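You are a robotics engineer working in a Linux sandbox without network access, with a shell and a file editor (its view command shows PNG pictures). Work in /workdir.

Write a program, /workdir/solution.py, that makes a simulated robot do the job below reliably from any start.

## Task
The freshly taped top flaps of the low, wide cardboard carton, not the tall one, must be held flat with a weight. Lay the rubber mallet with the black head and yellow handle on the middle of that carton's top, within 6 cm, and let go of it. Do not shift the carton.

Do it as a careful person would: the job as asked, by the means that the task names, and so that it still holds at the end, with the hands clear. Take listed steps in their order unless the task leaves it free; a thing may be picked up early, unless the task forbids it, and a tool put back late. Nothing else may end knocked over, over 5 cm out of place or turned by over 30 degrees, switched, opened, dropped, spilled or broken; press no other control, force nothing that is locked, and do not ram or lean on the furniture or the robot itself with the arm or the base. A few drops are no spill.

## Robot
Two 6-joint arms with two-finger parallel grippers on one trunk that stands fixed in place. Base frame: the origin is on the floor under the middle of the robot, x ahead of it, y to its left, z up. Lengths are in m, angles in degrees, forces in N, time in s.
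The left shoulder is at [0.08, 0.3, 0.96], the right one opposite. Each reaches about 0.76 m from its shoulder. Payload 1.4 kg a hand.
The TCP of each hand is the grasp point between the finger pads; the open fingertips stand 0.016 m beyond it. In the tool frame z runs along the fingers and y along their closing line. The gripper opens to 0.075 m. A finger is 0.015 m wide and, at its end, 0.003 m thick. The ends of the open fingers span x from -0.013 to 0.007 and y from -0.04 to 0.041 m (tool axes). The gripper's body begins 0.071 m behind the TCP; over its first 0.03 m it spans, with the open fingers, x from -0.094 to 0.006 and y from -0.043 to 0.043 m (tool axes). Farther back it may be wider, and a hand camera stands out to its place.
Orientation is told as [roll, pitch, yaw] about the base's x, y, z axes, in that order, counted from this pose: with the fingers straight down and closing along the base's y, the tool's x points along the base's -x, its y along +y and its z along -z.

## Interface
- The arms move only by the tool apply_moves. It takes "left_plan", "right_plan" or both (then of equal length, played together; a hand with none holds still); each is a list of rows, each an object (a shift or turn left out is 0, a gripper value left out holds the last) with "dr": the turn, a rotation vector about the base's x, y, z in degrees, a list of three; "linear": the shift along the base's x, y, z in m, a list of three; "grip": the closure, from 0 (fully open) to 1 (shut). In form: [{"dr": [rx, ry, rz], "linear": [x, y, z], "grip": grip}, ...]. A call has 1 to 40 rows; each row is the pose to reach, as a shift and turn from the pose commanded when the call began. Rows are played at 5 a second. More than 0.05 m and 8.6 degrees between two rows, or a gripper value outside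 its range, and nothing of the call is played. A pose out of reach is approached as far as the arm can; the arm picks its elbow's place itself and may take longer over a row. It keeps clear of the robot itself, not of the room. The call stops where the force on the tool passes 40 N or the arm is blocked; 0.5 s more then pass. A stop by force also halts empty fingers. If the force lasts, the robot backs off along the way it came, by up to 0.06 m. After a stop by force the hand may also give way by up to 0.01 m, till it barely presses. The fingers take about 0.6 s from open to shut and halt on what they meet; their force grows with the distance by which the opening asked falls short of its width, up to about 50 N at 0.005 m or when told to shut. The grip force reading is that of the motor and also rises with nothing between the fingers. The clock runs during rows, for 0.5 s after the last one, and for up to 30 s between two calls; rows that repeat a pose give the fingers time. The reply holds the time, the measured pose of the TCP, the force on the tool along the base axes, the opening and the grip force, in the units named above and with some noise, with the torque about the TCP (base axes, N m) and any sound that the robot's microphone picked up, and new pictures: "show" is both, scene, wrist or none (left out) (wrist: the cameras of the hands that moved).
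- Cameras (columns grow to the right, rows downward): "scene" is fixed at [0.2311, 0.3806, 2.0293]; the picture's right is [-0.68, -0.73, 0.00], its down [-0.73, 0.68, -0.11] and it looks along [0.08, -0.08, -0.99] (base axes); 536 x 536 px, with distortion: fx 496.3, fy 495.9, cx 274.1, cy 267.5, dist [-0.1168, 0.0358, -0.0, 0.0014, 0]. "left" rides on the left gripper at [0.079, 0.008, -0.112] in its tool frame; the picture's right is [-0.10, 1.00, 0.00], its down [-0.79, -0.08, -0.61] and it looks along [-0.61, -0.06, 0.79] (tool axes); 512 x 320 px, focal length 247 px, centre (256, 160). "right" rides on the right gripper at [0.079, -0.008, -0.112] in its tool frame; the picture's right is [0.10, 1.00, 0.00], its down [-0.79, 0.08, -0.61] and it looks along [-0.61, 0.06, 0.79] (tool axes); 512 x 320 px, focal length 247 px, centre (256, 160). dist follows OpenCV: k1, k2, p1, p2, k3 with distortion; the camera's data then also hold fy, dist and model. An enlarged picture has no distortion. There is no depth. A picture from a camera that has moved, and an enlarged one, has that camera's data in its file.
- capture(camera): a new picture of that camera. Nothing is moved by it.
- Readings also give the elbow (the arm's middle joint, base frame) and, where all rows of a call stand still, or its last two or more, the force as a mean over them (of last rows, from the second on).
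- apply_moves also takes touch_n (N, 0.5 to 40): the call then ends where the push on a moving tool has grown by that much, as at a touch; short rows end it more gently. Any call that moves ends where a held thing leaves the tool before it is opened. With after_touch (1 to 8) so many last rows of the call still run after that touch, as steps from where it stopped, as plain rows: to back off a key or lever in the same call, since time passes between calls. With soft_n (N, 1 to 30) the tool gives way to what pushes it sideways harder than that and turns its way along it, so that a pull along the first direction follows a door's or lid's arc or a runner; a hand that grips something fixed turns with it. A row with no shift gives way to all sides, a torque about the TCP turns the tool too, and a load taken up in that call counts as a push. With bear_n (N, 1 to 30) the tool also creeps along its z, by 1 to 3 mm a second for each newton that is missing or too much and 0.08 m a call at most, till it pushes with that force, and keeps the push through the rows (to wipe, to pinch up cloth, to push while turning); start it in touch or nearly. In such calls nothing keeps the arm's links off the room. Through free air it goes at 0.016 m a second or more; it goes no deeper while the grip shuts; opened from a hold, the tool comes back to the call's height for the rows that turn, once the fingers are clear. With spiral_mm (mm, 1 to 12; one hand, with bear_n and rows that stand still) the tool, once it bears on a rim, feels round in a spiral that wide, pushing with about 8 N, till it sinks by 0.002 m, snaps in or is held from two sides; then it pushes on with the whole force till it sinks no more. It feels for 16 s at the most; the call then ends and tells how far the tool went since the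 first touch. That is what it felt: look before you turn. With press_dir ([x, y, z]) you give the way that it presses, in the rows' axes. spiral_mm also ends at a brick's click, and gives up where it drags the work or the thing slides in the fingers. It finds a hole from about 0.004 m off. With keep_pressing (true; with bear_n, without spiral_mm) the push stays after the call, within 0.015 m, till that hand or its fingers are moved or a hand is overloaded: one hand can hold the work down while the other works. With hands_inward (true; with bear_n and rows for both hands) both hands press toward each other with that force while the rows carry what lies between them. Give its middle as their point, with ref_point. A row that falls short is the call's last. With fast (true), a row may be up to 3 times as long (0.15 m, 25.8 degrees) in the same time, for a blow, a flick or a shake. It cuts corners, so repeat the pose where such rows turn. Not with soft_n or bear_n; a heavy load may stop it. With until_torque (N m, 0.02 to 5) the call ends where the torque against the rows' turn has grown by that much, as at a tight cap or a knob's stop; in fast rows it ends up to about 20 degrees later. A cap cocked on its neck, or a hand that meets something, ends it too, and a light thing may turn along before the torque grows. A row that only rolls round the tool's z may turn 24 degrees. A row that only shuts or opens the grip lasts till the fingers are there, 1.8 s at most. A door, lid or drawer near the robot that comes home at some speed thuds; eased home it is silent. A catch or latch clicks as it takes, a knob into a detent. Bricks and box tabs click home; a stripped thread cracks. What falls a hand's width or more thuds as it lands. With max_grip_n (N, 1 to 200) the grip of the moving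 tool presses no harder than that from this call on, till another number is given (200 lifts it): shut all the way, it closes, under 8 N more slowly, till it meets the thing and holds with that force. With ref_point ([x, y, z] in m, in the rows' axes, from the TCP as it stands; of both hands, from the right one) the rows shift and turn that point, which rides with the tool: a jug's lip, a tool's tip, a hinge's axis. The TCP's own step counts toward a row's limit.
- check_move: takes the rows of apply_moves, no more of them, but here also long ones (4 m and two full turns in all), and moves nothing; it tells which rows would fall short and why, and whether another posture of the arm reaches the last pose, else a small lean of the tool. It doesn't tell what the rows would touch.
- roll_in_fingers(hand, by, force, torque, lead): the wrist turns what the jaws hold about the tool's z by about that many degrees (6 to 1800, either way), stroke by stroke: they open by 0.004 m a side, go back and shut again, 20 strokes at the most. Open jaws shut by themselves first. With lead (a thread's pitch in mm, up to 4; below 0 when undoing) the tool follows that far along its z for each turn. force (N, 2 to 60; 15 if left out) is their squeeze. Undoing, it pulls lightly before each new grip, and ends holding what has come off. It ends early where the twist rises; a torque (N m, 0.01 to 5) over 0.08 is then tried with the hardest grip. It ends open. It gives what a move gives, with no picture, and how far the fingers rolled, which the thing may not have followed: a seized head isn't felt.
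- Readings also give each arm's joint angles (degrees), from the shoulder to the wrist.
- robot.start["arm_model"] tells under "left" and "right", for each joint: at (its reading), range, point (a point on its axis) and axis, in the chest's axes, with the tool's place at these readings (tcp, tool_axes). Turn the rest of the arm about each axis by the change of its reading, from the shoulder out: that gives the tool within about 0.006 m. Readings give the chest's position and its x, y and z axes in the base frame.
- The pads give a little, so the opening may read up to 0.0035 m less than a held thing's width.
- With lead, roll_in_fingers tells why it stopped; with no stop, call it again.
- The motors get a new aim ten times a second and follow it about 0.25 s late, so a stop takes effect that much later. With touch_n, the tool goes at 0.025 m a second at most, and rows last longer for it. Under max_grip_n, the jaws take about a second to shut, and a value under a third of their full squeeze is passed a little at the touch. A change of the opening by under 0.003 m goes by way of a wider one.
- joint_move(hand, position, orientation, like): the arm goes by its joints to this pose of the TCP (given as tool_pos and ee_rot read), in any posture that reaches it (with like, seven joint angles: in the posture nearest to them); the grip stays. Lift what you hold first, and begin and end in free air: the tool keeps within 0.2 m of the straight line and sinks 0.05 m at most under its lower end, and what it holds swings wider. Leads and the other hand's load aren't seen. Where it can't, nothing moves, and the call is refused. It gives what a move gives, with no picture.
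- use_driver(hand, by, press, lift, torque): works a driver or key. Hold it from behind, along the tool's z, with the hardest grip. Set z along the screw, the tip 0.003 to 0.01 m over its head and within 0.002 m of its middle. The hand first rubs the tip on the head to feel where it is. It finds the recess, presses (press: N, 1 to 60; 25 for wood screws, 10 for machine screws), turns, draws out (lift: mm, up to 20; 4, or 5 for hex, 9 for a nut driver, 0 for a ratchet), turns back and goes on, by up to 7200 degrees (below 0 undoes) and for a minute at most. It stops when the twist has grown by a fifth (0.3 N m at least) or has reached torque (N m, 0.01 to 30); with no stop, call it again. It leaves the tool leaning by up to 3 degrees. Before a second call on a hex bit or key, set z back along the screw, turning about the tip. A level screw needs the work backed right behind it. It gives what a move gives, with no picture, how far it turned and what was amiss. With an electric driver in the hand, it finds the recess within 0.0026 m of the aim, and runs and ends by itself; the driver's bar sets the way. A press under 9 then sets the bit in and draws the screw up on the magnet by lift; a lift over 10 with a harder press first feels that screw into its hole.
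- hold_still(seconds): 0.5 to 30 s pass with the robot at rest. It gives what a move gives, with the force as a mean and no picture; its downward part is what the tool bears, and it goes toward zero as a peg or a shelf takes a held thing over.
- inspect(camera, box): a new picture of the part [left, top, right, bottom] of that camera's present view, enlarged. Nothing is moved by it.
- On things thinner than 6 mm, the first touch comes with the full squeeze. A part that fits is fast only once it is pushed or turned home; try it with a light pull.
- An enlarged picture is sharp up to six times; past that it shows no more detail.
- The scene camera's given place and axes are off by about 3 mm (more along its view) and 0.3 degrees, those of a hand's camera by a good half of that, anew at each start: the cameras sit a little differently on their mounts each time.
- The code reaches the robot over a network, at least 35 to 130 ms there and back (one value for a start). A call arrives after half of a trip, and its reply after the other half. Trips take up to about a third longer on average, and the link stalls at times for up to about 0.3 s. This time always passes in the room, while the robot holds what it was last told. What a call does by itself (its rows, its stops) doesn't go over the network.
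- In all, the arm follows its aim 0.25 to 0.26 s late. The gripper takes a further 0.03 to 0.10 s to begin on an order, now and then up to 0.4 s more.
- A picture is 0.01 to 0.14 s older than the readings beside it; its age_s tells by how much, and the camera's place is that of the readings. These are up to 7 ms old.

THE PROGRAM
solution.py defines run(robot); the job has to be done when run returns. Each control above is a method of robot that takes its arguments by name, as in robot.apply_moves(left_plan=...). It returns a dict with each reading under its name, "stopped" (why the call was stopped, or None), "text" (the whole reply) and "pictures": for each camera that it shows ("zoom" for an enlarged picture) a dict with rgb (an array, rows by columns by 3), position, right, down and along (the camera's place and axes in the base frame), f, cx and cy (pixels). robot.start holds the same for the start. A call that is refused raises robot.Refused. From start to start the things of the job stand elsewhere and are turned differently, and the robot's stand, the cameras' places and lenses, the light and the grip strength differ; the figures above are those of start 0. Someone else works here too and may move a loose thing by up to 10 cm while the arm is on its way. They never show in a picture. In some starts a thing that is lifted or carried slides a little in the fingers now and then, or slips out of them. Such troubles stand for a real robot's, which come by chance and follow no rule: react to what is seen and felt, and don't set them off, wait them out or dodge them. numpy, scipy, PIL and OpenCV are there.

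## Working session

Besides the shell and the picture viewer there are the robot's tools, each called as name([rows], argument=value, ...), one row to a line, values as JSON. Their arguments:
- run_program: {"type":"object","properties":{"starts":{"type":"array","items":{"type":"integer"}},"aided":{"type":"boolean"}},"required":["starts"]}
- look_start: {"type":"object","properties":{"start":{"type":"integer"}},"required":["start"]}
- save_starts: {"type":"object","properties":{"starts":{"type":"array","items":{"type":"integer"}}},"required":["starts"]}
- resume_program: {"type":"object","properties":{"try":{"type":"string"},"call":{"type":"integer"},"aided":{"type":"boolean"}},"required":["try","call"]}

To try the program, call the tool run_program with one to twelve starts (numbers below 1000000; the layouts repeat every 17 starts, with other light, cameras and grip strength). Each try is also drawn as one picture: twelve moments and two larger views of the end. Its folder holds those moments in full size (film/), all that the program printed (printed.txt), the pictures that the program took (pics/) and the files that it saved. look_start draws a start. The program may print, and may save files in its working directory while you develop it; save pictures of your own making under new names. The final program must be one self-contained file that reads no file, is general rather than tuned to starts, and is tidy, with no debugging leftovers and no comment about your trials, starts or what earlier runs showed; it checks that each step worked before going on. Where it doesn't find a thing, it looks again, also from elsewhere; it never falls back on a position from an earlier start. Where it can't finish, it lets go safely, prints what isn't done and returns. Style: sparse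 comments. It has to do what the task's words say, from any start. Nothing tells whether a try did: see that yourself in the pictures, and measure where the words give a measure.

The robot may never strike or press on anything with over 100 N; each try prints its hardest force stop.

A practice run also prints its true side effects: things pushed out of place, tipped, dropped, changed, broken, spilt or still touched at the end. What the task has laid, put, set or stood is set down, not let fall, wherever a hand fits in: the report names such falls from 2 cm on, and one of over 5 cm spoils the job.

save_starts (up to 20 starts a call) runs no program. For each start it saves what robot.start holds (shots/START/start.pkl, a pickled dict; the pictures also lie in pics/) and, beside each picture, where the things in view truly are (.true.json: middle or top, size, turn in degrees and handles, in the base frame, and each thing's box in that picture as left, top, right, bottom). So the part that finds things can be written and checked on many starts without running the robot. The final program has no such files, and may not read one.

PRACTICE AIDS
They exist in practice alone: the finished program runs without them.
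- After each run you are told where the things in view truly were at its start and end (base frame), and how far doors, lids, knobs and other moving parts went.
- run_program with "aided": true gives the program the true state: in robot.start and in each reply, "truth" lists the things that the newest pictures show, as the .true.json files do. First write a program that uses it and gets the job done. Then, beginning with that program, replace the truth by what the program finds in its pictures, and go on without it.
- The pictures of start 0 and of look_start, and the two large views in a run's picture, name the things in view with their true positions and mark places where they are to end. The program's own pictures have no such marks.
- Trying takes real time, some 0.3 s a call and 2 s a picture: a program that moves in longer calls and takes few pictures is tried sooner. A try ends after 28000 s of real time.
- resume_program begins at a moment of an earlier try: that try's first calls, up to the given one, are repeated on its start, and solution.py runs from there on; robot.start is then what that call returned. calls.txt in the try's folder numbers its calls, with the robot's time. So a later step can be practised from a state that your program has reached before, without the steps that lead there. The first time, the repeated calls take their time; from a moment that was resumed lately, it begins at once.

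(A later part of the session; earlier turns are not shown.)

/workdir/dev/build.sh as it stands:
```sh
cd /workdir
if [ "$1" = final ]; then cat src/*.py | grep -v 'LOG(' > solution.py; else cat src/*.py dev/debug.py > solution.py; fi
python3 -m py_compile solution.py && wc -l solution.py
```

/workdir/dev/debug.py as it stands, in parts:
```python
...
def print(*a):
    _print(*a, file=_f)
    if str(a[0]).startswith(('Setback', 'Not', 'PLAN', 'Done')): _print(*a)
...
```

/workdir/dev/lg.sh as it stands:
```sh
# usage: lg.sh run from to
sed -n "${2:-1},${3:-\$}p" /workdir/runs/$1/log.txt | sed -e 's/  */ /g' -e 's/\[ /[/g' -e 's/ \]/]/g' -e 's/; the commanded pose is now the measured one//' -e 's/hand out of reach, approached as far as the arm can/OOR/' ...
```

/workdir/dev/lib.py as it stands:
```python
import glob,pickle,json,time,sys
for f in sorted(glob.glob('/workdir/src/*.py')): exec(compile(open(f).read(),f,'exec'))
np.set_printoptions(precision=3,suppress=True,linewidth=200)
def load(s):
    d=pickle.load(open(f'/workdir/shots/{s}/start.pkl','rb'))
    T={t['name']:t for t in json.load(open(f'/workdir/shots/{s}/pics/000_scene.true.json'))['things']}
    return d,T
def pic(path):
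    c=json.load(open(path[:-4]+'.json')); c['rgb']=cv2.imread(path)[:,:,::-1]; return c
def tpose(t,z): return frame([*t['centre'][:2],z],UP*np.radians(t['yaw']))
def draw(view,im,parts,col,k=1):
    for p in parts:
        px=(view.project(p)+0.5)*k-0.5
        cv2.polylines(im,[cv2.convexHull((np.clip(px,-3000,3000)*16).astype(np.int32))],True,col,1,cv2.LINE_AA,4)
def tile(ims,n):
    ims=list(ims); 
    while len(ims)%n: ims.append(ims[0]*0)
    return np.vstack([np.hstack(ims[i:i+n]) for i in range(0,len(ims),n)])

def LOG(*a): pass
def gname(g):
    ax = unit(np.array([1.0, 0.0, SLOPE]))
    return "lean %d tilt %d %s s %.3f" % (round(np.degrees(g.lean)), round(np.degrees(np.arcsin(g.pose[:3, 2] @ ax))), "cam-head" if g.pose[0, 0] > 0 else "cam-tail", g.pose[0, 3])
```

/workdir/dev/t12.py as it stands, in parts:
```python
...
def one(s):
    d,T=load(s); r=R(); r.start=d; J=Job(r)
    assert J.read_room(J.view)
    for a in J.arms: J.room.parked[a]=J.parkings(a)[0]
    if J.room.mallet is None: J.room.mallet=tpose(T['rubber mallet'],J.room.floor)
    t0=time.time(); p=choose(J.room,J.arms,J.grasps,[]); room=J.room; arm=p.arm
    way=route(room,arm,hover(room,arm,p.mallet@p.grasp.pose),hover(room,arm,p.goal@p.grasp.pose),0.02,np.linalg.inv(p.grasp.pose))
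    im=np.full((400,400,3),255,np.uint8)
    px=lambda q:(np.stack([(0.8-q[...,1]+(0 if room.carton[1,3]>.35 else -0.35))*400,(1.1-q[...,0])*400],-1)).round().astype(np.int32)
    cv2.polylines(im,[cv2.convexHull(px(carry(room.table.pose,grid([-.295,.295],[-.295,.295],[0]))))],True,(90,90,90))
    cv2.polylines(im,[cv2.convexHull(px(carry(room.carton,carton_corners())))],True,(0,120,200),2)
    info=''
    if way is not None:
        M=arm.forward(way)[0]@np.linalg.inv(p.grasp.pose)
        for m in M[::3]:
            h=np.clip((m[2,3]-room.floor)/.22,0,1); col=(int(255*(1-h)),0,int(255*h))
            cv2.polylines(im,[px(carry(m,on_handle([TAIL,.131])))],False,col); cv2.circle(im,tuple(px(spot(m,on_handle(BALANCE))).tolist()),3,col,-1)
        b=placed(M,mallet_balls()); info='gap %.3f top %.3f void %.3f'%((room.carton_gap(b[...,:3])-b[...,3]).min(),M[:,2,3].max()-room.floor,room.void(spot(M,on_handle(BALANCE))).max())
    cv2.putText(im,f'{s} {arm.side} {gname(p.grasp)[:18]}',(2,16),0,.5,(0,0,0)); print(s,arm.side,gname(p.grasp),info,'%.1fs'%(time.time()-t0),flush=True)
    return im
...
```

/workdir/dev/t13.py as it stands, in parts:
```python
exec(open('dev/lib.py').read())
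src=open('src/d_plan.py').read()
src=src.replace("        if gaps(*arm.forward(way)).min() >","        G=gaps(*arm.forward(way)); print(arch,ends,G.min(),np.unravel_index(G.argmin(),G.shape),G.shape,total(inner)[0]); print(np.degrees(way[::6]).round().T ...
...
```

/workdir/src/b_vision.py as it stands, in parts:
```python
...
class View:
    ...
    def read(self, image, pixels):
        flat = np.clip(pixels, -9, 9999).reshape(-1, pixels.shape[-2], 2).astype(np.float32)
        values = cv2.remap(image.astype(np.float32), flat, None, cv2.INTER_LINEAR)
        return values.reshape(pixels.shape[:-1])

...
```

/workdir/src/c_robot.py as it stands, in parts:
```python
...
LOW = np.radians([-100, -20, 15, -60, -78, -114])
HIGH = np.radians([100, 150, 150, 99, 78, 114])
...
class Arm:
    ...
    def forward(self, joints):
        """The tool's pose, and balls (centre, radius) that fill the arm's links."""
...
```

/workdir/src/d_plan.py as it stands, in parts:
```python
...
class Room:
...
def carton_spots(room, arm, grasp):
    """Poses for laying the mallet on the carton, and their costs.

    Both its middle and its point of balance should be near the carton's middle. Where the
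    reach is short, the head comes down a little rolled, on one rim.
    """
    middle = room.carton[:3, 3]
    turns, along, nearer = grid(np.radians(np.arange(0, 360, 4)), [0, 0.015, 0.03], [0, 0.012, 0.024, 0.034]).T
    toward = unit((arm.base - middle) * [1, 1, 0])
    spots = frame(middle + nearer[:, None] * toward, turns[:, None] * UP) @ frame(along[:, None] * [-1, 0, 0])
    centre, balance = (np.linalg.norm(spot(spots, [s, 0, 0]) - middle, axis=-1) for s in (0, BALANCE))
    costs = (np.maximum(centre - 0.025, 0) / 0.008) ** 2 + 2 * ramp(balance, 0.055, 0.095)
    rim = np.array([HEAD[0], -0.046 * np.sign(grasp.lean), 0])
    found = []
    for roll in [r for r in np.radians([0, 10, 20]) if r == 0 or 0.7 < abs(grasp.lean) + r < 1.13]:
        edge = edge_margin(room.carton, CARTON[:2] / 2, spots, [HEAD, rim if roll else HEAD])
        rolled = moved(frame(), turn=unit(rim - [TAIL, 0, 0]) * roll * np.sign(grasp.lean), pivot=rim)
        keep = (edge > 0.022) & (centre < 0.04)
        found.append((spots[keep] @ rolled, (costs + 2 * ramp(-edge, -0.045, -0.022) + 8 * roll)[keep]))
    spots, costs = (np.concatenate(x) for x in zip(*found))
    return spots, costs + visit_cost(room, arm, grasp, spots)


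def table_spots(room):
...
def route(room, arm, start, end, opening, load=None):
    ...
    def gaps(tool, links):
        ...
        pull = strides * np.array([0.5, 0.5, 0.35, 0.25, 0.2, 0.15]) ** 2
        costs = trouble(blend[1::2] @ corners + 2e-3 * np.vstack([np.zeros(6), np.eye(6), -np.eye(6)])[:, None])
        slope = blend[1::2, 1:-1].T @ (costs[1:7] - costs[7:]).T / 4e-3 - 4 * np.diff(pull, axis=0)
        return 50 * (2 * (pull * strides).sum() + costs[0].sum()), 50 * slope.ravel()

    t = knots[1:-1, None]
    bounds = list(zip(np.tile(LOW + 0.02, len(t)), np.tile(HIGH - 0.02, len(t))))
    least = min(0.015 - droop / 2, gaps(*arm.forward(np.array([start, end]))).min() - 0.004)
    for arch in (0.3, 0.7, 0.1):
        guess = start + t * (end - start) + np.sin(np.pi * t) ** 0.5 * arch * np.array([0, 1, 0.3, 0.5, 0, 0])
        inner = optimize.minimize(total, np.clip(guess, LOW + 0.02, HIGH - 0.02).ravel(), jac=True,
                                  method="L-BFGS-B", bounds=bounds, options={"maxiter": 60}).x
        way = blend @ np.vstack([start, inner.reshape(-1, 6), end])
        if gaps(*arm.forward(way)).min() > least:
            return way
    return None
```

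View /workdir/v.png

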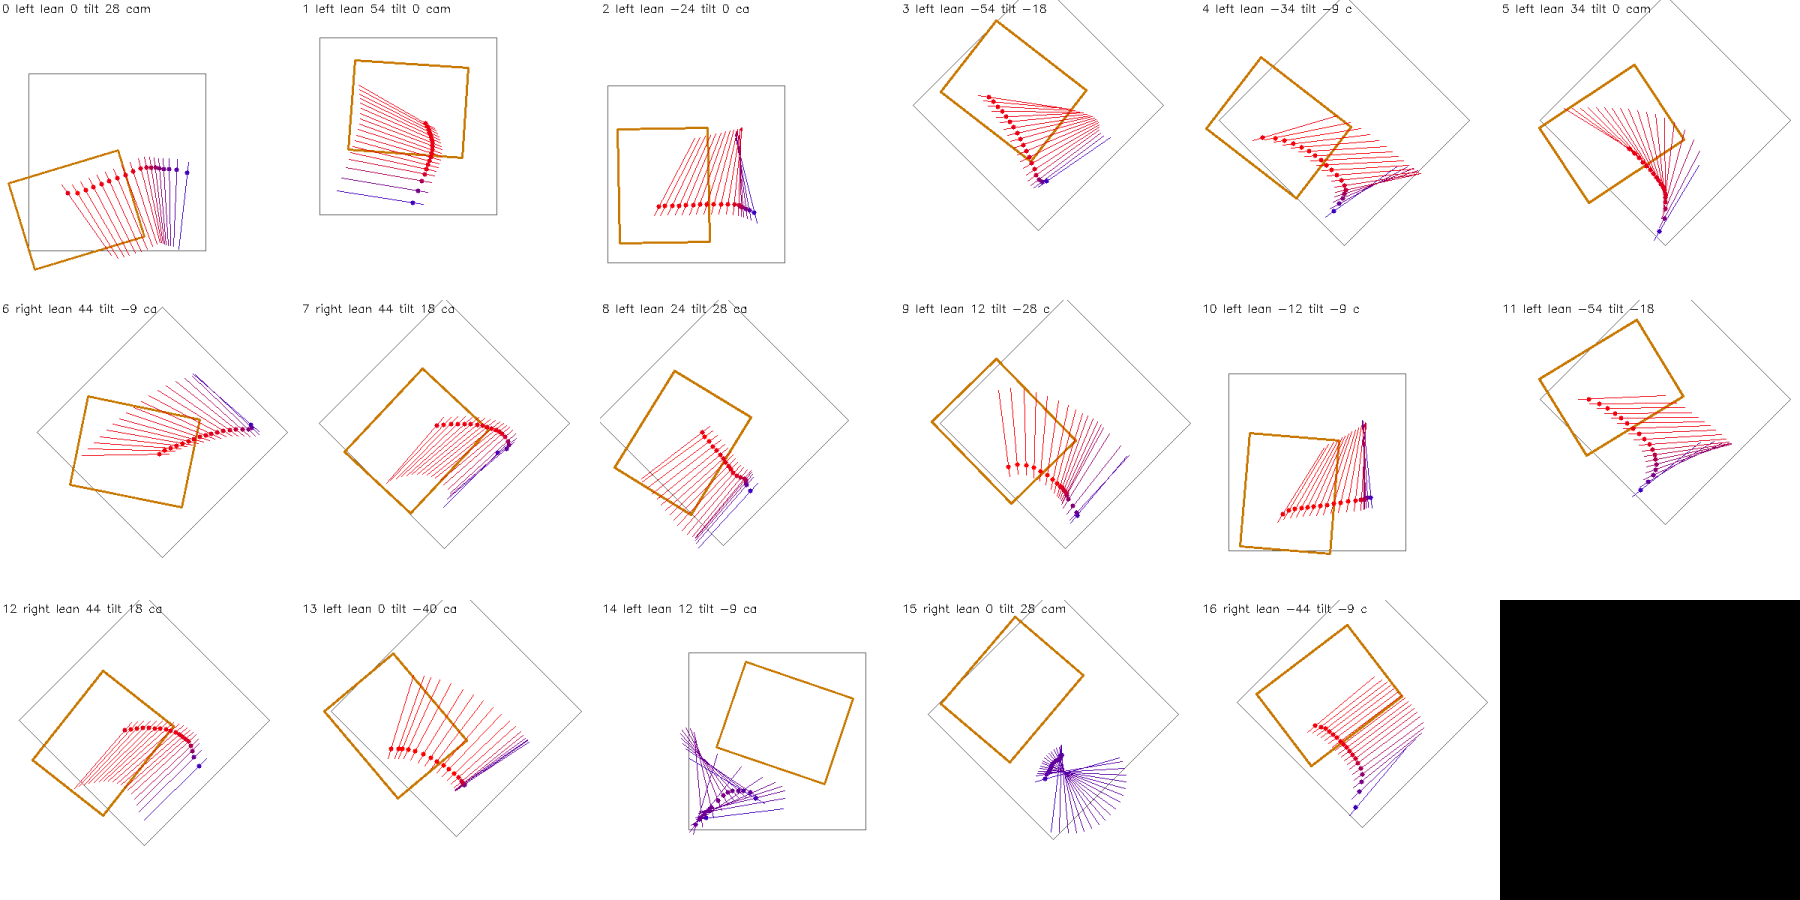

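```bash
cd /workdir; python3 - <<'E'
s=open('src/d_plan.py').read()
i=s.index("    for arch in (0.3, 0.7, 0.1):")
s=s[:i]+'''    found = []
    for arch in (0.15, 0.7):
        guess = start + t * (end - start) + np.sin(np.pi * t) ** 0.5 * arch * np.array([0, 1, 0.3, 0.5, 0, 0])
        result = optimize.minimize(total, np.clip(guess, LOW + 0.02, HIGH - 0.02).ravel(), jac=True,
                                   method="L-BFGS-B", bounds=bounds, options={"maxiter": 70})
        way = blend @ np.vstack([start, result.x.reshape(-1, 6), end])
        if gaps(*arm.forward(way)).min() > least:
            found.append((result.fun, way))
    return min(found, key=lambda pair: pair[0])[1] if found else None
'''
open('src/d_plan.py','w').write(s)
E
sed -i "s/    way=route(/    t0=time.process_time(); way=route(/; s/(time.time()-t0)/(time.process_time()-t0)/" dev/t12.py; python3 dev/t12.py $(seq 0 56)| sort -n
```

```text
Still running in the background as job /tmp/bash_jobs.1000/b68e141a6f31 (pid 4447).
```

```bash
cat /tmp/bash_jobs.1000/b68e141a6f31/stdout | sed 's/cam-head/h/; s/cam-tail/t/; s/lean //; s/tilt //'; nproc; env | grep -i thread
```

```text
0 left 0 28 t s 0.075 gap 0.032 top 0.217 void -0.061 4.2s
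1 left 54 0 h s 0.087 gap 0.047 top 0.207 void -0.039 4.1s
2 left -24 0 h s 0.087 gap 0.051 top 0.213 void -0.101 4.3s
3 left -54 -18 h s 0.075 gap 0.031 top 0.208 void -0.070 3.7s
4 left -34 -9 h s 0.083 gap 0.047 top 0.217 void -0.055 4.0s
5 left 34 0 h s 0.087 gap 0.054 top 0.207 void -0.019 4.6s
6 right 44 -9 h s 0.081 gap 0.056 top 0.212 void -0.068 4.8s
7 right 44 18 h s 0.083 gap 0.017 top 0.211 void -0.085 4.6s
8 left 24 28 t s 0.069 gap 0.042 top 0.220 void -0.064 4.7s
9 left 12 -28 h s 0.075 gap 0.051 top 0.238 void -0.049 4.3s
10 left -12 -9 h s 0.085 gap 0.046 top 0.220 void -0.117 3.6s
11 left -54 -18 h s 0.075 gap 0.057 top 0.210 void -0.022 3.6s
12 right 44 18 h s 0.083 gap 0.048 top 0.209 void -0.059 5.4s
13 left 0 -40 h s 0.069 gap 0.042 top 0.236 void -0.083 3.9s
14 left 12 -9 h s 0.085 gap 0.045 top 0.186 void -0.039 4.2s
15 right 0 28 t s 0.075 gap 0.040 top 0.084 void -0.119 2.6s
16 right -44 -9 h s 0.081 gap 0.052 top 0.211 void -0.032 4.6s
17 left 0 28 t s 0.075 gap 0.033 top 0.216 void -0.050 4.7s
18 left 54 0 h s 0.087 gap 0.048 top 0.209 void -0.050 2.1s
19 left 12 9 h s 0.087 gap 0.051 top 0.210 void -0.106 4.4s
20 left -54 -18 h s 0.075 gap 0.028 top 0.208 void -0.075 4.0s
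21 left -34 -9 h s 0.083 gap 0.049 top 0.215 void -0.054 4.6s
22 left 34 0 h s 0.087 gap 0.051 top 0.207 void -0.021 2.9s
23 right 44 -9 h s 0.081 gap 0.056 top 0.213 void -0.063 3.7s
24 right 24 28 t s 0.069 gap 0.017 top 0.213 void -0.083 3.8s
25 right 54 0 h s 0.087 gap 0.039 top 0.207 void -0.060 2.9s
26 left 12 -28 h s 0.075 gap 0.054 top 0.242 void -0.042 2.9s
27 left -12 -9 h s 0.085 gap 0.045 top 0.220 void -0.108 3.4s
28 left -54 -18 h s 0.075 gap 0.056 top 0.210 void -0.038 3.7s
29 right 44 18 h s 0.083 gap 0.047 top 0.210 void -0.061 4.8s
30 left 0 -40 h s 0.069 gap 0.040 top 0.233 void -0.072 3.1s
31 left 12 -9 h s 0.085 gap 0.045 top 0.187 void -0.039 4.3s
32 right -12 28 t s 0.073 gap 0.041 top 0.087 void -0.149 2.8s
33 right -54 -9 h s 0.081 gap 0.052 top 0.209 void -0.029 5.1s
34 left 0 28 t s 0.075 gap 0.032 top 0.217 void -0.053 4.4s
35 left 54 0 h s 0.087 gap 0.047 top 0.207 void -0.049 4.7s
36 left 12 9 h s 0.087 gap 0.052 top 0.210 void -0.102 3.6s
37 left -54 -18 h s 0.075 gap 0.032 top 0.208 void -0.074 5.0s
38 left -34 -9 h s 0.083 gap 0.048 top 0.217 void -0.057 4.7s
39 left 34 0 h s 0.087 gap 0.054 top 0.208 void -0.027 4.6s
40 right 44 -9 h s 0.081 gap 0.056 top 0.213 void -0.069 3.9s
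41 right 34 28 h s 0.081 gap 0.021 top 0.211 void -0.081 5.7s
42 right 54 0 h s 0.087 gap 0.038 top 0.207 void -0.063 5.6s
43 left 12 -28 h s 0.075 gap 0.048 top 0.241 void -0.047 4.1s
44 left -12 -9 h s 0.085 gap 0.045 top 0.220 void -0.112 3.9s
45 left -54 -18 h s 0.075 gap 0.055 top 0.212 void -0.028 4.3s
46 right 44 18 h s 0.083 gap 0.047 top 0.210 void -0.061 5.7s
47 left 0 -40 h s 0.069 gap 0.041 top 0.233 void -0.072 4.8s
48 right -34 28 t s 0.065 gap 0.052 top 0.207 void -0.042 4.3s
49 right 0 28 t s 0.075 gap 0.041 top 0.083 void -0.089 4.2s
50 right -44 -18 h s 0.075 gap 0.053 top 0.213 void -0.022 5.6s
51 left 0 28 t s 0.075 gap 0.032 top 0.217 void -0.051 3.0s
52 left 54 0 h s 0.087 gap 0.047 top 0.207 void -0.040 4.9s
53 left 12 9 h s 0.087 gap 0.051 top 0.210 void -0.110 3.3s
54 left -54 -18 h s 0.075 gap 0.028 top 0.208 void -0.068 4.3s
55 left -34 0 h s 0.087 gap 0.047 top 0.214 void -0.059 4.8s
56 left 34 0 h s 0.087 gap 0.053 top 0.208 void -0.025 4.4s
2
```

```bash
cd /workdir; sh dev/build.sh
```

```text
1207 solution.py
```

run_program(starts=[22,28,29,30,31,32,33,34,35,36,37,16], aided=true)

```text
start 22: the program ran to its end; ended at 118 s after 39 calls; force stops 0; side effects: none; picture: runs/017_start22/film.png
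truly, at the start (base frame, m): rubber mallet middle [0.408, -0.131, 0.819], turned 149.0 degrees; carton middle [0.648, 0.077, 0.859], turned -56.0 degrees; tape measure middle [0.652, -0.298, 0.823], turned -135.0 degrees
truly, at the end (base frame, m): rubber mallet middle [0.653, 0.04, 0.956], turned 139.0 degrees; carton middle [0.648, 0.077, 0.859], turned -56.0 degrees
PLAN left lean 34 tilt 0 cam-head s 0.087 cost 2.6 roll 0 [0.656 0.106 0.924] -120
Setback: the hand's camera does not show the mallet
PLAN right lean -54 tilt 0 cam-head s 0.087 cost 3.4 roll 0 [0.665 0.05  0.924] 140
Done: the mallet lies 3.7 cm from the middle of the low carton's top.

start 28: the program ran to its end; ended at 93 s after 38 calls; force stops 0; side effects: none; picture: runs/017_start28/film.png
truly, at the start (base frame, m): rubber mallet middle [0.525, -0.093, 0.819], turned 128.0 degrees; carton middle [0.803, 0.081, 0.859], turned -59.0 degrees; tape measure middle [0.813, -0.318, 0.823], turned -135.0 degrees
truly, at the end (base frame, m): rubber mallet middle [0.775, 0.074, 0.956], turned 93.0 degrees; carton middle [0.803, 0.081, 0.859], turned -59.0 degrees
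PLAN left lean -54 tilt -18 cam-head s 0.075 cost 8.4 roll 10 [0.782 0.073 0.937] 92
Done: the mallet lies 2.8 cm from the middle of the low carton's top.

start 29: the program ran to its end; ended at 101 s after 37 calls; force stops 0; side effects: none; picture: runs/017_start29/film.png
truly, at the start (base frame, m): rubber mallet middle [0.476, -0.144, 0.819], turned -45.0 degrees; carton middle [0.618, 0.107, 0.859], turned -38.0 degrees; tape measure middle [0.688, -0.264, 0.823], turned -135.0 degrees
truly, at the end (base frame, m): rubber mallet middle [0.571, 0.103, 0.956], turned -39.0 degrees; carton middle [0.618, 0.107, 0.859], turned -38.0 degrees
PLAN right lean 44 tilt 18 cam-head s 0.083 cost 5.6 roll 0 [0.585 0.102 0.934] -40
Done: the mallet lies 4.7 cm from the middle of the low carton's top.

start 30: the program ran to its end; ended at 93 s after 37 calls; force stops 0; side effects: none; picture: runs/017_start30/film.png
truly, at the start (base frame, m): rubber mallet middle [0.547, -0.173, 0.819], turned 125.0 degrees; carton middle [0.683, 0.134, 0.859], turned -140.0 degrees; tape measure middle [0.718, -0.294, 0.823], turned -135.0 degrees
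truly, at the end (base frame, m): rubber mallet middle [0.689, 0.131, 0.956], turned 165.0 degrees; carton middle [0.683, 0.134, 0.859], turned -140.0 degrees
PLAN left lean 0 tilt -40 cam-head s 0.069 cost 6.6 roll 0 [0.69  0.13  0.936] 164
Done: the mallet lies 0.8 cm from the middle of the low carton's top.

start 31: the program ran to its end; ended at 170 s after 69 calls; force stops 0; side effects: none; picture: runs/017_start31/film.png
truly, at the start (base frame, m): rubber mallet middle [0.379, 0.0, 0.819], turned 97.0 degrees; carton middle [0.684, -0.165, 0.859], turned 72.0 degrees; tape measure middle [0.416, -0.35, 0.823], turned 180.0 degrees
truly, at the end (base frame, m): rubber mallet middle [0.666, -0.141, 0.956], turned -86.0 degrees; carton middle [0.684, -0.165, 0.859], turned 72.0 degrees; tape measure middle [0.416, -0.35, 0.823], turned 180.0 degrees
PLAN left lean 12 tilt 0 cam-head s 0.087 cost 6.2 roll 0 [0.47 0.   0.78] -120
PLAN right lean 34 tilt 0 cam-head s 0.087 cost 2.6 roll 0 [ 0.669 -0.138  0.917] -88
Done: the mallet lies 3.1 cm from the middle of the low carton's top.

start 32: the program ran to its end; ended at 363 s after 161 calls; force stops 0; side effects: none; picture: runs/017_start32/film.png
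truly, at the start (base frame, m): rubber mallet middle [0.489, -0.066, 0.819], turned -7.0 degrees; carton middle [0.804, 0.081, 0.859], turned -40.0 degrees; tape measure middle [0.79, -0.27, 0.823], turned -135.0 degrees
truly, at the end (base frame, m): rubber mallet middle [0.769, 0.086, 0.956], turned 92.0 degrees; carton middle [0.804, 0.081, 0.859], turned -40.0 degrees
PLAN right lean -12 tilt 28 cam-tail s 0.073 cost 13.1 roll 0 [ 0.55  -0.135  0.788] 108
Setback: something has been moved
PLAN right lean 12 tilt 28 cam-tail s 0.073 cost 19.6 roll 0 [ 0.465 -0.092  0.788] -24
Setback: stopped in row 1 (right hand): the held thing left the tool; the commanded pose is now the measured one
PLAN right lean 12 tilt 28 cam-tail s 0.073 cost 21.6 roll 0 [ 0.465 -0.092  0.788] -24
Setback: stopped in row 1 (right hand): the held thing left the tool; the commanded pose is now the measured one
PLAN right lean 0 tilt 28 cam-tail s 0.075 cost 16.7 roll 0 [ 0.508 -0.092  0.788] 108
Setback: the fingers do not hold the shaft
PLAN right lean 0 tilt 28 cam-tail s 0.075 cost 18.4 roll 0 [ 0.508 -0.092  0.788] 108
Setback: stopped in row 11 (right hand): the held thing left the tool; the commanded pose is now the measured one
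PLAN right lean 0 tilt 28 cam-tail s 0.075 cost 19.8 roll 0 [ 0.508 -0.092  0.788] 108
PLAN left lean -54 tilt -9 cam-head s 0.081 cost 7.5 roll 10 [0.781 0.089 0.929] 92
Done: the mallet lies 3.4 cm from the middle of the low carton's top.

start 33: the program ran to its end; ended at 90 s after 35 calls; force stops 0; side effects: none; picture: runs/017_start33/film.png
truly, at the start (base frame, m): rubber mallet middle [0.487, -0.132, 0.819], turned 140.0 degrees; carton middle [0.783, 0.019, 0.859], turned 127.0 degrees; tape measure middle [0.742, -0.317, 0.823], turned -135.0 degrees
truly, at the end (base frame, m): rubber mallet middle [0.743, -0.006, 0.956], turned 131.0 degrees; carton middle [0.783, 0.019, 0.859], turned 127.0 degrees
PLAN right lean -54 tilt -9 cam-head s 0.081 cost 8.9 roll 10 [0.748 0.004 0.927] 132
Done: the mallet lies 4.7 cm from the middle of the low carton's top.

start 34: the program ran to its end; ended at 92 s after 36 calls; force stops 0; side effects: none; picture: runs/017_start34/film.png
truly, at the start (base frame, m): rubber mallet middle [0.433, 0.191, 0.819], turned -7.0 degrees; carton middle [0.404, 0.55, 0.859], turned -73.0 degrees; tape measure middle [0.655, 0.25, 0.823], turned -90.0 degrees
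truly, at the end (base frame, m): rubber mallet middle [0.379, 0.534, 0.956], turned 32.0 degrees; carton middle [0.404, 0.55, 0.859], turned -73.0 degrees
PLAN left lean 0 tilt 28 cam-tail s 0.075 cost 3.4 roll 0 [0.394 0.536 0.916] 36
Done: the mallet lies 2.9 cm from the middle of the low carton's top.

start 35: the program ran to its end; ended at 127 s after 45 calls; force stops 0; side effects: none; picture: runs/017_start35/film.png
truly, at the start (base frame, m): rubber mallet middle [0.435, 0.167, 0.819], turned -99.0 degrees; carton middle [0.731, 0.089, 0.859], turned -94.0 degrees; tape measure middle [0.5, -0.171, 0.823], turned 180.0 degrees
truly, at the end (base frame, m): rubber mallet middle [0.689, 0.117, 0.956], turned -91.0 degrees; carton middle [0.731, 0.089, 0.859], turned -94.0 degrees; tape measure middle [0.5, -0.171, 0.823], turned 180.0 degrees
PLAN left lean 54 tilt 0 cam-head s 0.087 cost 4.4 roll 0 [0.733 0.123 0.934] -108
Setback: the mallet was lost from sight
PLAN left lean 34 tilt 18 cam-head s 0.083 cost 6.2 roll 9 [0.701 0.117 0.938] -92
Done: the mallet lies 5.1 cm from the middle of the low carton's top.

start 36: the program ran to its end; ended at 113 s after 43 calls; force stops 0; side effects: none; picture: runs/017_start36/film.png
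truly, at the start (base frame, m): rubber mallet middle [0.477, 0.304, 0.819], turned -166.0 degrees; carton middle [0.472, 0.582, 0.859], turned -179.0 degrees
truly, at the end (base frame, m): rubber mallet middle [0.481, 0.554, 0.956], turned 153.0 degrees; carton middle [0.472, 0.582, 0.859], turned -179.0 degrees
PLAN left lean 12 tilt 9 cam-head s 0.087 cost 1.7 roll 0 [0.437 0.609 0.923] -40
Setback: the hand's camera does not show the mallet
PLAN left lean -24 tilt 0 cam-head s 0.087 cost 1.8 roll 0 [0.478 0.571 0.923] 156
Done: the mallet lies 2.9 cm from the middle of the low carton's top.

start 37: the program ran to its end; ended at 95 s after 37 calls; force stops 0; side effects: none; picture: runs/017_start37/film.png
truly, at the start (base frame, m): rubber mallet middle [0.559, -0.123, 0.819], turned 124.0 degrees; carton middle [0.803, 0.066, 0.859], turned -128.0 degrees; tape measure middle [0.741, -0.246, 0.823], turned -135.0 degrees
truly, at the end (base frame, m): rubber mallet middle [0.761, 0.055, 0.956], turned 84.0 degrees; carton middle [0.803, 0.066, 0.859], turned -128.0 degrees
PLAN left lean -54 tilt -18 cam-head s 0.075 cost 12.1 roll 10 [0.77  0.056 0.922] 80
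Done: the mallet lies 4.3 cm from the middle of the low carton's top.

start 16: the program ran to its end; ended at 167 s after 69 calls; force stops 0; side effects: none; picture: runs/017_start16/film.png
truly, at the start (base frame, m): rubber mallet middle [0.487, -0.132, 0.819], turned 140.0 degrees; carton middle [0.783, 0.019, 0.859], turned 127.0 degrees; tape measure middle [0.742, -0.317, 0.823], turned -135.0 degrees
truly, at the end (base frame, m): rubber mallet middle [0.758, 0.002, 0.94], turned 97.0 degrees; carton middle [0.783, 0.019, 0.859], turned 127.0 degrees
PLAN right lean -44 tilt -9 cam-head s 0.081 cost 9.5 roll 20 [0.751 0.006 0.925] 129
Setback: something has been moved
PLAN right lean -54 tilt -18 cam-head s 0.075 cost 9.4 roll 9 [ 0.763 -0.004  0.921] 136
Setback: stopped in row 1 (right hand): the held thing left the tool; the commanded pose is now the measured one
PLAN left lean -54 tilt -28 cam-head s 0.065 cost 10.6 roll 9 [ 0.763 -0.001  0.921] 96
Setback: stopped in row 11 (left hand): the arm was blocked; the commanded pose is now the measured one
Done: the mallet lies 2.9 cm from the middle of the low carton's top.
```

```bash
cd /workdir; python3 dev/rep.py 017; python3 dev/depth.py 017_start32 017_start16; sh dev/lg.sh 017_start32 | grep -E -B4 -A3 "left the tool|do not hold" | grep -v SIGHT | cut -c1-170
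```

```text
017_start16 car [0. 0. 1.] Fmax 18.0 sight min [0.46 0.89 0.79] held (0.0198, 0.0209) rel ['z0.940 t173'] stops 4 OOR 0 snd 0
017_start22 car [0. 0. 1.] Fmax 12.0 sight min [0.25 0.75 0.57] held (0.019, 0.0202) rel ['z0.957 t4'] stops 0 OOR 0 snd 0
017_start28 car [0. 0. 1.] Fmax 13.0 sight min [0.62 0.97 0.88] held (0.0199, 0.0205) rel ['z0.956 t1'] stops 0 OOR 0 snd 0
017_start29 car [0. 0. 0.] Fmax 16.0 sight min [0.78 0.84 0.74] held (0.0204, 0.0208) rel ['z0.956 t0'] stops 0 OOR 0 snd 0
017_start30 car [0. 0. 0.] Fmax 15.0 sight min [0.32 0.65 0.92] held (0.0226, 0.023) rel ['z0.956 t0'] stops 0 OOR 1 snd 0
017_start31 car [0. 0. 1.] Fmax 16.0 sight min [0.69 0.76 0.91] held (0.0213, 0.0229) rel ['z0.819 t0', 'z0.956 t0'] stops 0 OOR 1 snd 0
017_start32 car [0. 0. 1.] Fmax 17.0 sight min [0.65 0.87 0.93] held (0.0195, 0.0236) rel ['z0.819 t0', 'z0.956 t2'] stops 6 OOR 0 snd 0
017_start33 car [0. 0. 1.] Fmax 14.0 sight min [0.56 0.95 0.62] held (0.0189, 0.0201) rel ['z0.959 t1'] stops 0 OOR 0 snd 0
017_start34 car [0. 0. 0.] Fmax 11.0 sight min [0.57 0.99 0.93] held (0.0226, 0.023) rel ['z0.956 t2'] stops 0 OOR 0 snd 0
017_start35 car [0. 0. 0.] Fmax 18.0 sight min [0.16 0.22 0.31] held (0.0209, 0.0221) rel ['z0.956 t0'] stops 0 OOR 1 snd 0
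017_start36 car [0. 0. 1.] Fmax 11.0 sight min [ 0.16 -0.17  0.78] held (0.0227, 0.023) rel ['z0.956 t0'] stops 0 OOR 0 snd 0
017_start37 car [0. 0. 1.] Fmax 17.0 sight min [0.53 0.99 0.93] held (0.0199, 0.0201) rel ['z0.956 t0'] stops 0 OOR 0 snd 0
017_start16 right lean -54 tilt -18 cam-head s 0.075 | s 0.072 y -2.9 depth 17.1 | 20.3/57 0.3/44
017_start16 left lean -54 tilt -28 cam-head s 0.065  | s 0.061 y 2.0 depth 15.3 | 20.9/56 20.5/58 20.4/57 20.1/57 20.2/57 19.9/57 19.8/57 20.2/8 20.2/8
017_start32 right lean 12 tilt 28 cam-tail s 0.073 c | s 0.081 y -1.3 depth 14.8 | 23.3/54 0.0/38
017_start32 right lean 12 tilt 28 cam-tail s 0.073 c | s 0.078 y 0.2 depth 14.6 | 23.6/54 0.2/41
017_start32 right lean 0 tilt 28 cam-tail s 0.075 co | s 0.082 y -2.2 depth 22.4 | 22.6/54 0.0/26
017_start32 right lean 0 tilt 28 cam-tail s 0.075 co | s 0.078 y -1.3 depth 20.0 | 22.8/54 0.1/42
017_start32 right lean 0 tilt 28 cam-tail s 0.075 co | s 0.078 y -0.1 depth 21.1 | 22.6/54 22.7/54 23.1/7 23.1/7
017_start32 left lean -54 tilt -9 cam-head s 0.081 c | s 0.077 y 1.1 depth 18.1 | 20.3/54 20.2/54 19.6/54 19.5/54 19.6/6 19.6/4
 22 t70 r n2 [0 0 0] [0 0 0] -> [620 -86 817] [17 -31 -18] F [2 1 1] gap 0.0233 lag [-1 -1 -8] q [-0. -0.8 0. -0.1 -0.1 0.3] 
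 T rub [0.539, -0.077, 0.819] yaw -7.0 tilt 0 z [0.79, 0.848]
 23 t74 r n16 [16 6 115] [3 -7 0] -> [634 -82 914] [21 -36 -20] F [-4 -2 -3] gap 0.0 lag [1 1 9] q [0. 0.4 -0.9 0.7 0. 0.4] 
 T rub [0.537, -0.057, 0.819] yaw -9.0 tilt 0 z [0.79, 0.848]
 24 t75 r n11 [-27 -7 -82] [-4 10 1] -> [634 -82 914] [21 -36 -20] F [-1 -1 -1] gap 0.0 lag [-27 -6 -73] q [0.3 -5.4 1.9 3.1 0.1 -0.] stopped in row 1 (right hand): the h
Setback: stopped in row 1 (right hand): the held thing left the tool
 25 t76 r n2 [0 0 0] [0 0 0] -> [634 -82 914] [21 -36 -20] F [-2 -1 -1] gap 0.0598 lag [0 0 0] q [-0. -0. -0. 0. 0. -0.] 
 26 t80 r n14 [-7 -8 28] [0 0 0] -> [628 -88 933] [21 -35 -20] F [14 5 2] gap 0.0598 lag [0 -2 9] q [-0.2 1.1 0.4 -0.1 0.2 -0.2] 
 27 t81 r n4 [-4 -7 28] [0 -1 0] -> [624 -96 960] [21 -36 -21] F [7 2 1] gap 0.0598 lag [0 -1 9] q [-0.2 1. 0.2 0. 0.3 -0.3] 
--
 43 t115 r n2 [0 0 0] [0 0 0] -> [615 -68 817] [16 -30 -19] F [-6 -3 1] gap 0.0236 lag [-1 -1 -9] q [-0.1 -0.8 0.5 -0.7 0.2 0.1] 
 T rub [0.537, -0.057, 0.819] yaw -9.0 tilt 0 z [0.79, 0.849]
 44 t119 r n15 [13 6 111] [3 -6 0] -> [627 -63 912] [21 -33 -21] F [6 2 -1] gap 0.0002 lag [1 0 7] q [-0.1 0.8 0.1 -0. 0. 0.2] 
 T rub [0.527, -0.064, 0.819] yaw -8.0 tilt 0 z [0.79, 0.848]
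 45 t120 r n11 [-23 -10 -80] [-5 9 -1] -> [626 -64 910] [21 -33 -21] F [-7 -3 -2] gap 0.0002 lag [-22 -10 -72] q [0.3 -4.9 3. 1.4 -1.7 0.2] stopped in row 1 (right hand):
Setback: stopped in row 1 (right hand): the held thing left the tool
 46 t121 r n2 [0 0 0] [0 0 0] -> [627 -63 912] [21 -33 -21] F [-1 -1 0] gap 0.0601 lag [-1 -1 -2] q [0. 0. 0.4 -0.1 -0.1 0.] 
 47 t125 r n15 [-7 -10 23] [-1 1 0] -> [618 -72 923] [19 -32 -20] F [-3 -2 -2] gap 0.0601 lag [1 -2 10] q [-0.2 1.2 0.4 -0.2 0.2 -0.2] 
 48 t126 r n5 [-1 -4 37] [1 -2 0] -> [619 -76 963] [22 -33 -21] F [14 6 3] gap 0.0601 lag [-1 -2 7] q [-0.1 1.4 1.3 -0.5 0.2 -0.2] 
--
 67 t164 r n2 [0 0 0] [0 0 0] -> [615 -72 809] [3 -33 -12] F [-9 -3 2] gap 0.0226 lag [-1 -6 -17] q [-0.3 -1.7 0.2 -0.5 -0.5 0.] 
 T rub [0.529, -0.061, 0.819] yaw -7.0 tilt 0 z [0.79, 0.848]
 68 t167 r n12 [9 4 89] [1 -3 0] -> [622 -71 876] [5 -35 -13] F [4 2 0] gap 0.0 lag [1 -3 4] q [-0.1 0.6 0.3 0. -0.6 0.1] 
 T rub [0.525, -0.063, 0.819] yaw -8.0 tilt 0 z [0.79, 0.848]
Setback: the fingers do not hold the shaft
 69 t168 r n2 [0 0 0] [0 0 0] -> [624 -71 885] [5 -36 -14] F [-4 -3 -1] gap 0.0661 lag [-1 -3 -4] q [-0.1 0.3 1.4 -0.6 -0.5 0.1] 
 70 t170 r n7 [-14 -6 18] [-1 2 0] -> [609 -79 888] [3 -33 -13] F [1 0 -2] gap 0.0661 lag [0 -1 11] q [0. 1.5 0.8 -0.2 -0.4 0.1] 
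 71 t172 r n6 [-4 4 42] [1 -3 1] -> [606 -77 931] [5 -36 -14] F [14 6 2] gap 0.0661 lag [-1 1 10] q [0.1 1.7 1.3 -0.6 -0.1 -0.2] 
--
 91 capture right
 92 t212 r n2 [0 0 0] [0 0 0] -> [607 -72 811] [2 -32 -11] F [-2 0 2] gap 0.0228 lag [-1 0 -9] q [-0. -0.8 0.3 -0.5 0.1 0.2] 
 T rub [0.525, -0.062, 0.819] yaw -7.0 tilt 0 z [0.79, 0.848]
 93 t215 r n11 [8 1 82] [1 -3 0] -> [612 -70 872] [3 -33 -12] F [8 4 1] gap 0.0001 lag [2 -2 12] q [-0.1 1.3 0.2 0.1 -0.4 0.2] stopped in row 11 (right hand): the held th
 T rub [0.519, -0.063, 0.819] yaw -7.0 tilt 0 z [0.79, 0.848]
Setback: stopped in row 11 (right hand): the held thing left the tool
 94 t217 r n2 [0 0 0] [0 0 0] -> [614 -69 881] [4 -34 -12] F [3 2 0] gap 0.0659 lag [-2 -1 -9] q [-0. -0.1 1.6 -0.9 -0. -0.] 
 95 t219 r n7 [-5 -3 41] [1 -1 0] -> [607 -73 906] [4 -34 -12] F [-3 -2 -3] gap 0.0659 lag [0 0 7] q [-0. 1.3 1.1 -0.7 0. -0.] 
 96 t220 r n3 [-9 0 20] [0 0 0] -> [600 -74 930] [4 -34 -12] F [0 0 -2] gap 0.0659 lag [-2 1 3] q [0.3 2.2 3.7 -2. -0.3 0.2] 
```

```bash
cd /workdir; sh dev/lg.sh 017_start16 | grep -E -B8 -A14 "was blocked" | cut -c1-170;  sh dev/lg.sh 017_start16 | grep -E -B8 -A5 "left the tool" | cut -c1-170
```

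```text
 48 capture left
 SIGHT ag 0.71 y 0.97 d 0.91 shift [-0. 0. -0.] turn [-0.1 0. 0.1]
 49 t117 l n2 [0 0 0] [0 0 0] -> [563 -76 829] [55 -12 -80] F [-6 6 1] gap 0.0309 lag [1 2 -5] q [0.2 0.1 1.2 -1.2 -0.5 0.6] 
 50 t118 l n3 [2 4 -8] [0 0 0] -> [566 -73 824] [55 -12 -80] F [5 -7 1] gap 0.0309 lag [0 4 -8] q [0.3 0.2 2.2 -2.1 -0.5 0.7] 
 51 t119 l n2 [0 0 0] [0 0 0] -> [566 -73 823] [55 -12 -80] F [2 -4 1] gap 0.0209 lag [1 4 -7] q [0.3 0.2 1.9 -1.7 -0.5 0.7] 
 T rub [0.598, -0.119, 0.803] yaw 126.0 tilt 173 z [0.753, 0.852]
 52 t123 l n15 [10 -7 117] [-4 -5 1] -> [566 -74 881] [54 -12 -80] F [-4 5 -8] gap 0.0205 lag [10 -2 52] q [0.1 4. 0. -3. 1.9 1.6] 
 T rub [0.597, -0.12, 0.858] yaw 125.0 tilt 172 z [0.807, 0.909]
 53 t129 l n11 [0 -87 97] [-6 -7 -29] -> [555 -157 930] [52 -17 -108] F [2 -1 -2] gap 0.0204 lag [21 -7 100] q [0.5 5. -1.5 -8.6 1.7 3.2] stopped in row 11 (left hand): t
 T rub [0.554, -0.215, 0.911] yaw 95.0 tilt 169 z [0.869, 0.953]
Setback: stopped in row 11 (left hand): the arm was blocked
 54 t133 l n17 [6 -3 131] [-11 -11 -1] -> [566 -165 1022] [63 -22 -112] F [2 -4 -7] gap 0.0201 lag [-5 5 39] q [-0.1 5.2 4.2 -3.2 0.3 0.5] 
 T rub [0.563, -0.227, 1.01] yaw 94.0 tilt 170 z [0.955, 1.066]
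 55 t138 l n8 [53 85 -41] [14 3 1] -> [613 -77 986] [55 -12 -109] F [-1 1 -7] gap 0.0201 lag [0 2 34] q [-0.1 3.1 1.1 -1.7 1. 1.3] 
 T rub [0.611, -0.138, 0.965] yaw 94.0 tilt 169 z [0.916, 1.013]
 56 t141 l n9 [81 57 27] [-3 -11 2] -> [697 -23 1022] [66 -12 -110] F [-14 8 -8] gap 0.0201 lag [-3 5 26] q [-0.1 4.9 7. -5.8 1.2 1.7] 
 T rub [0.698, -0.084, 1.007] yaw 95.0 tilt 179 z [0.976, 1.039]
 57 t143 l n8 [52 86 -7] [4 -5 2] -> [748 63 1013] [70 -8 -109] F [9 -4 -2] gap 0.0201 lag [-2 5 28] q [-0.1 3.8 5.2 -5.5 1.7 2.3] 
 T rub [0.753, 0.001, 0.996] yaw 97.0 tilt 175 z [0.961, 1.032]
 58 capture scene
 T rub [0.753, 0.001, 0.998] yaw 97.0 tilt 175 z [0.962, 1.033]
 59 t147 l n13 [5 0 -71] [3 6 1] -> [752 63 967] [66 -7 -109] F [4 -3 -2] gap 0.0202 lag [-1 5 2] q [-0.1 1.2 2.7 -2. 1.9 1.7] 
 T rub [0.756, 0.003, 0.948] yaw 97.0 tilt 176 z [0.907, 0.989]
 60 t150 l n11 [-11 -1 -56] [0 9 0] -> [753 62 962] [66 -7 -109] F [5 -1 1] gap 0.0199 lag [-12 6 -49] q [-0. -1.4 2.1 3.9 0.4 -1.] 
 T rub [0.758, 0.003, 0.944] yaw 98.0 tilt 175 z [0.901, 0.988]
 SIGHT ag 0.46 y 0.89 d 0.80 shift [0. -0. 0.] turn [-0.3 0.1 0.2]
 24 t70 r n2 [0 0 0] [0 0 0] -> [472 -129 817] [55 -4 -59] F [-2 -1 2] gap 0.0309 lag [1 1 -2] q [0.3 -0.3 -0.3 0.2 -0.5 -0.1] 
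 25 t71 r n2 [2 4 -4] [0 0 0] -> [473 -127 815] [55 -4 -59] F [-4 -2 4] gap 0.0311 lag [1 3 -4] q [0.6 -0.8 -0.6 0.2 -0.6 0.2] 
 26 t72 r n1 [0 2 -2] [0 0 0] -> [474 -126 816] [55 -4 -60] F [-4 -3 6] gap 0.0311 lag [0 4 -7] q [0.7 -1.2 -0.9 0.7 -0.6 -0.] 
 27 t73 r n2 [0 0 0] [0 0 0] -> [475 -124 815] [55 -4 -60] F [-4 -2 5] gap 0.0203 lag [-1 2 -6] q [0.2 -1.2 -0.4 -0.1 -0. -0.3] 
 T rub [0.527, -0.177, 0.819] yaw 139.0 tilt 1 z [0.789, 0.849]
 28 t76 r n14 [18 6 102] [3 -7 0] -> [491 -120 903] [60 -5 -60] F [1 0 -3] gap 0.0003 lag [1 3 8] q [0.2 0.7 -0.2 -0.3 0.3 0.7] 
 T rub [0.598, -0.119, 0.803] yaw 125.0 tilt 173 z [0.753, 0.852]
 29 t77 r n9 [-31 -8 -62] [-4 9 1] -> [491 -120 902] [60 -5 -60] F [0 -1 0] gap 0.0003 lag [-30 -5 -54] q [0.3 -3.8 3.3 2. 0.1 -0.8] stopped in row 1 (right hand): the he
Setback: stopped in row 1 (right hand): the held thing left the tool
 30 t78 r n2 [0 0 0] [0 0 0] -> [491 -120 902] [60 -5 -60] F [0 0 0] gap 0.0494 lag [0 0 0] q [-0. -0. -0. -0. 0. -0.] 
 31 t81 r n11 [-18 -17 13] [0 0 0] -> [476 -136 916] [60 -5 -60] F [6 1 -3] gap 0.0494 lag [-2 -1 0] q [-0.2 0.5 0.6 -0.1 0.1 -0.3] 
 32 t83 r n4 [-14 -17 11] [0 0 0] -> [461 -151 927] [61 -5 -60] F [4 0 -2] gap 0.0494 lag [-2 -2 0] q [-0.4 0.4 0.4 0.2 0.3 -0.4] 
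 33 t84 r n5 [-1 -7 37] [0 -1 0] -> [457 -159 959] [61 -5 -60] F [1 1 -2] gap 0.0494 lag [2 -2 5] q [-0.4 0.3 -0.4 0.1 0.4 -0.2] 
 34 t89 r n14 [-126 -191 71] [-65 8 20] -> [333 -349 1031] [0 -40 -10] F [1 1 -3] gap 0.0494 lag [0 -3 4] q [-0.4 0.2 -0.5 0.2 -0.2 -0.6] 
```

```bash
cd /workdir; python3 - <<'E'
import re,glob,numpy as np
R=[]
for f in sorted(glob.glob('runs/01[3-7]*/log.txt')):
    for l in open(f):
        m=re.search(r'lag \[(.*?)\] q \[(.*?)\](.*)',l)
        if m and 'left the tool' not in l:
            lag=np.array(m.group(1).split(),float); q=np.array(m.group(2).split(),float)
            R.append((np.linalg.norm(lag).round(),f[5:-8],l.split()[0],lag,q,re.search(r'F \[.*?\]',l).group(),m.group(3)[:50]))
for r in sorted(R,key=lambda r:-r[0])[:24]: print(*r)
E
```

```text
102.0 017_start16 53 [ 21.  -7. 100.] [ 0.5  5.  -1.5 -8.6  1.7  3.2] F [ 2 -1 -2]  stopped in row 11 (left hand): the arm was blocke
99.0 013_start16 30 [17.  1. 98.] [ 0.2  3.8 -2.  -8.8  1.2  2.6] F [-4  1 -2]  stopped in row 3 (left hand): the arm was blocked
83.0 013_start11 56 [-20.   7. -80.] [ 0.3 -3.2  1.8  6.8 -0.7 -1.4] F [ 0 -1  6]  
81.0 013_start11 30 [ 5. -1. 81.] [-0.2  4.6  0.6 -7.1  0.9  1.4] F [18 -5 -4]  
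81.0 013_start11 31 [ 3. -1. 81.] [-0.1  4.4  0.1 -6.7  0.5  1.3] F [14 -4 -4]  
79.0 013_start11 32 [ 6. -1. 79.] [-0.1  3.5 -1.4 -5.9  0.8  1.3] F [-4  2 -6]  
79.0 013_start11 55 [-19.   7. -76.] [ 0.3 -3.2  1.7  6.  -0.4 -1.4] F [-4  0  6]  
77.0 013_start11 58 [-25.   6. -73.] [-0.1 -2.2  1.6  9.2 -0.2 -1.4] F [13 -4  4]  
72.0 013_start11 29 [ 5. -2. 72.] [-0.3  3.4 -0.7 -5.9  1.3  1.5] F [ 9 -2 -5]  
71.0 013_start11 33 [ 8.  0. 71.] [-0.   2.8 -1.2 -6.5  0.7  1.4] F [-6  2 -5]  
71.0 013_start11 59 [-25.   4. -66.] [-0.3 -2.   0.9  9.7  0.1 -1.3] F [13 -3  4]  
69.0 013_start11 54 [-17.   7. -67.] [ 0.2 -2.8  1.3  6.1 -0.3 -1.2] F [ 3 -1  6]  
67.0 013_start16 52 [-17.   3. -65.] [-0.1 -3.1  0.2  6.9 -0.6 -1.2] F [-6  2  3]  
65.0 013_start7 34 [12.  3. 64.] [-0.2  4.4  0.6 -6.2 -0.2  0.6] F [11  8 -2]  
64.0 013_start11 26 [10.  2. 63.] [ 0.1  1.9 -2.7 -4.   0.8  1.6] F [11 -4 -5]  
63.0 013_start16 51 [-15.   3. -61.] [-0.  -3.   0.2  5.9 -0.6 -1.1] F [-10   4   2]  
63.0 017_start37 25 [10.  0. 62.] [ 0.2  0.3 -4.  -5.6  0.2  1.9] F [-6  2 -4]  
62.0 013_start11 34 [ 8. -1. 61.] [-0.1  2.1 -1.1 -6.2  0.7  1.4] F [ 6 -3 -3]  
62.0 013_start16 54 [-22.   1. -58.] [-0.4 -1.6  0.7  8.8 -0.6 -1.6] F [ 8 -3  2]  
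62.0 016_start18 38 [ 7. -4. 61.] [ 0.   1.3 -2.7 -5.7 -0.7 -1.4] F [-20   5  -8]  
62.0 016_start20 27 [ 8.  0. 61.] [ 0.1  1.5 -1.7 -6.7  0.2  1.9] F [-17   4  -6]  
61.0 013_start11 53 [-15.   6. -59.] [ 0.2 -2.2  1.2  5.6 -0.4 -1.1] F [-4  1  4]  
61.0 014_start11 23 [ 6.  2. 61.] [ 0.2  1.6 -2.1 -5.6  0.2  1.7] F [12 -5 -2]  
60.0 013_start7 51 [-16. -11. -57.] [-0.2 -2.6  1.8  4.4  0.4 -0.8] F [-5 -4  4]  
```

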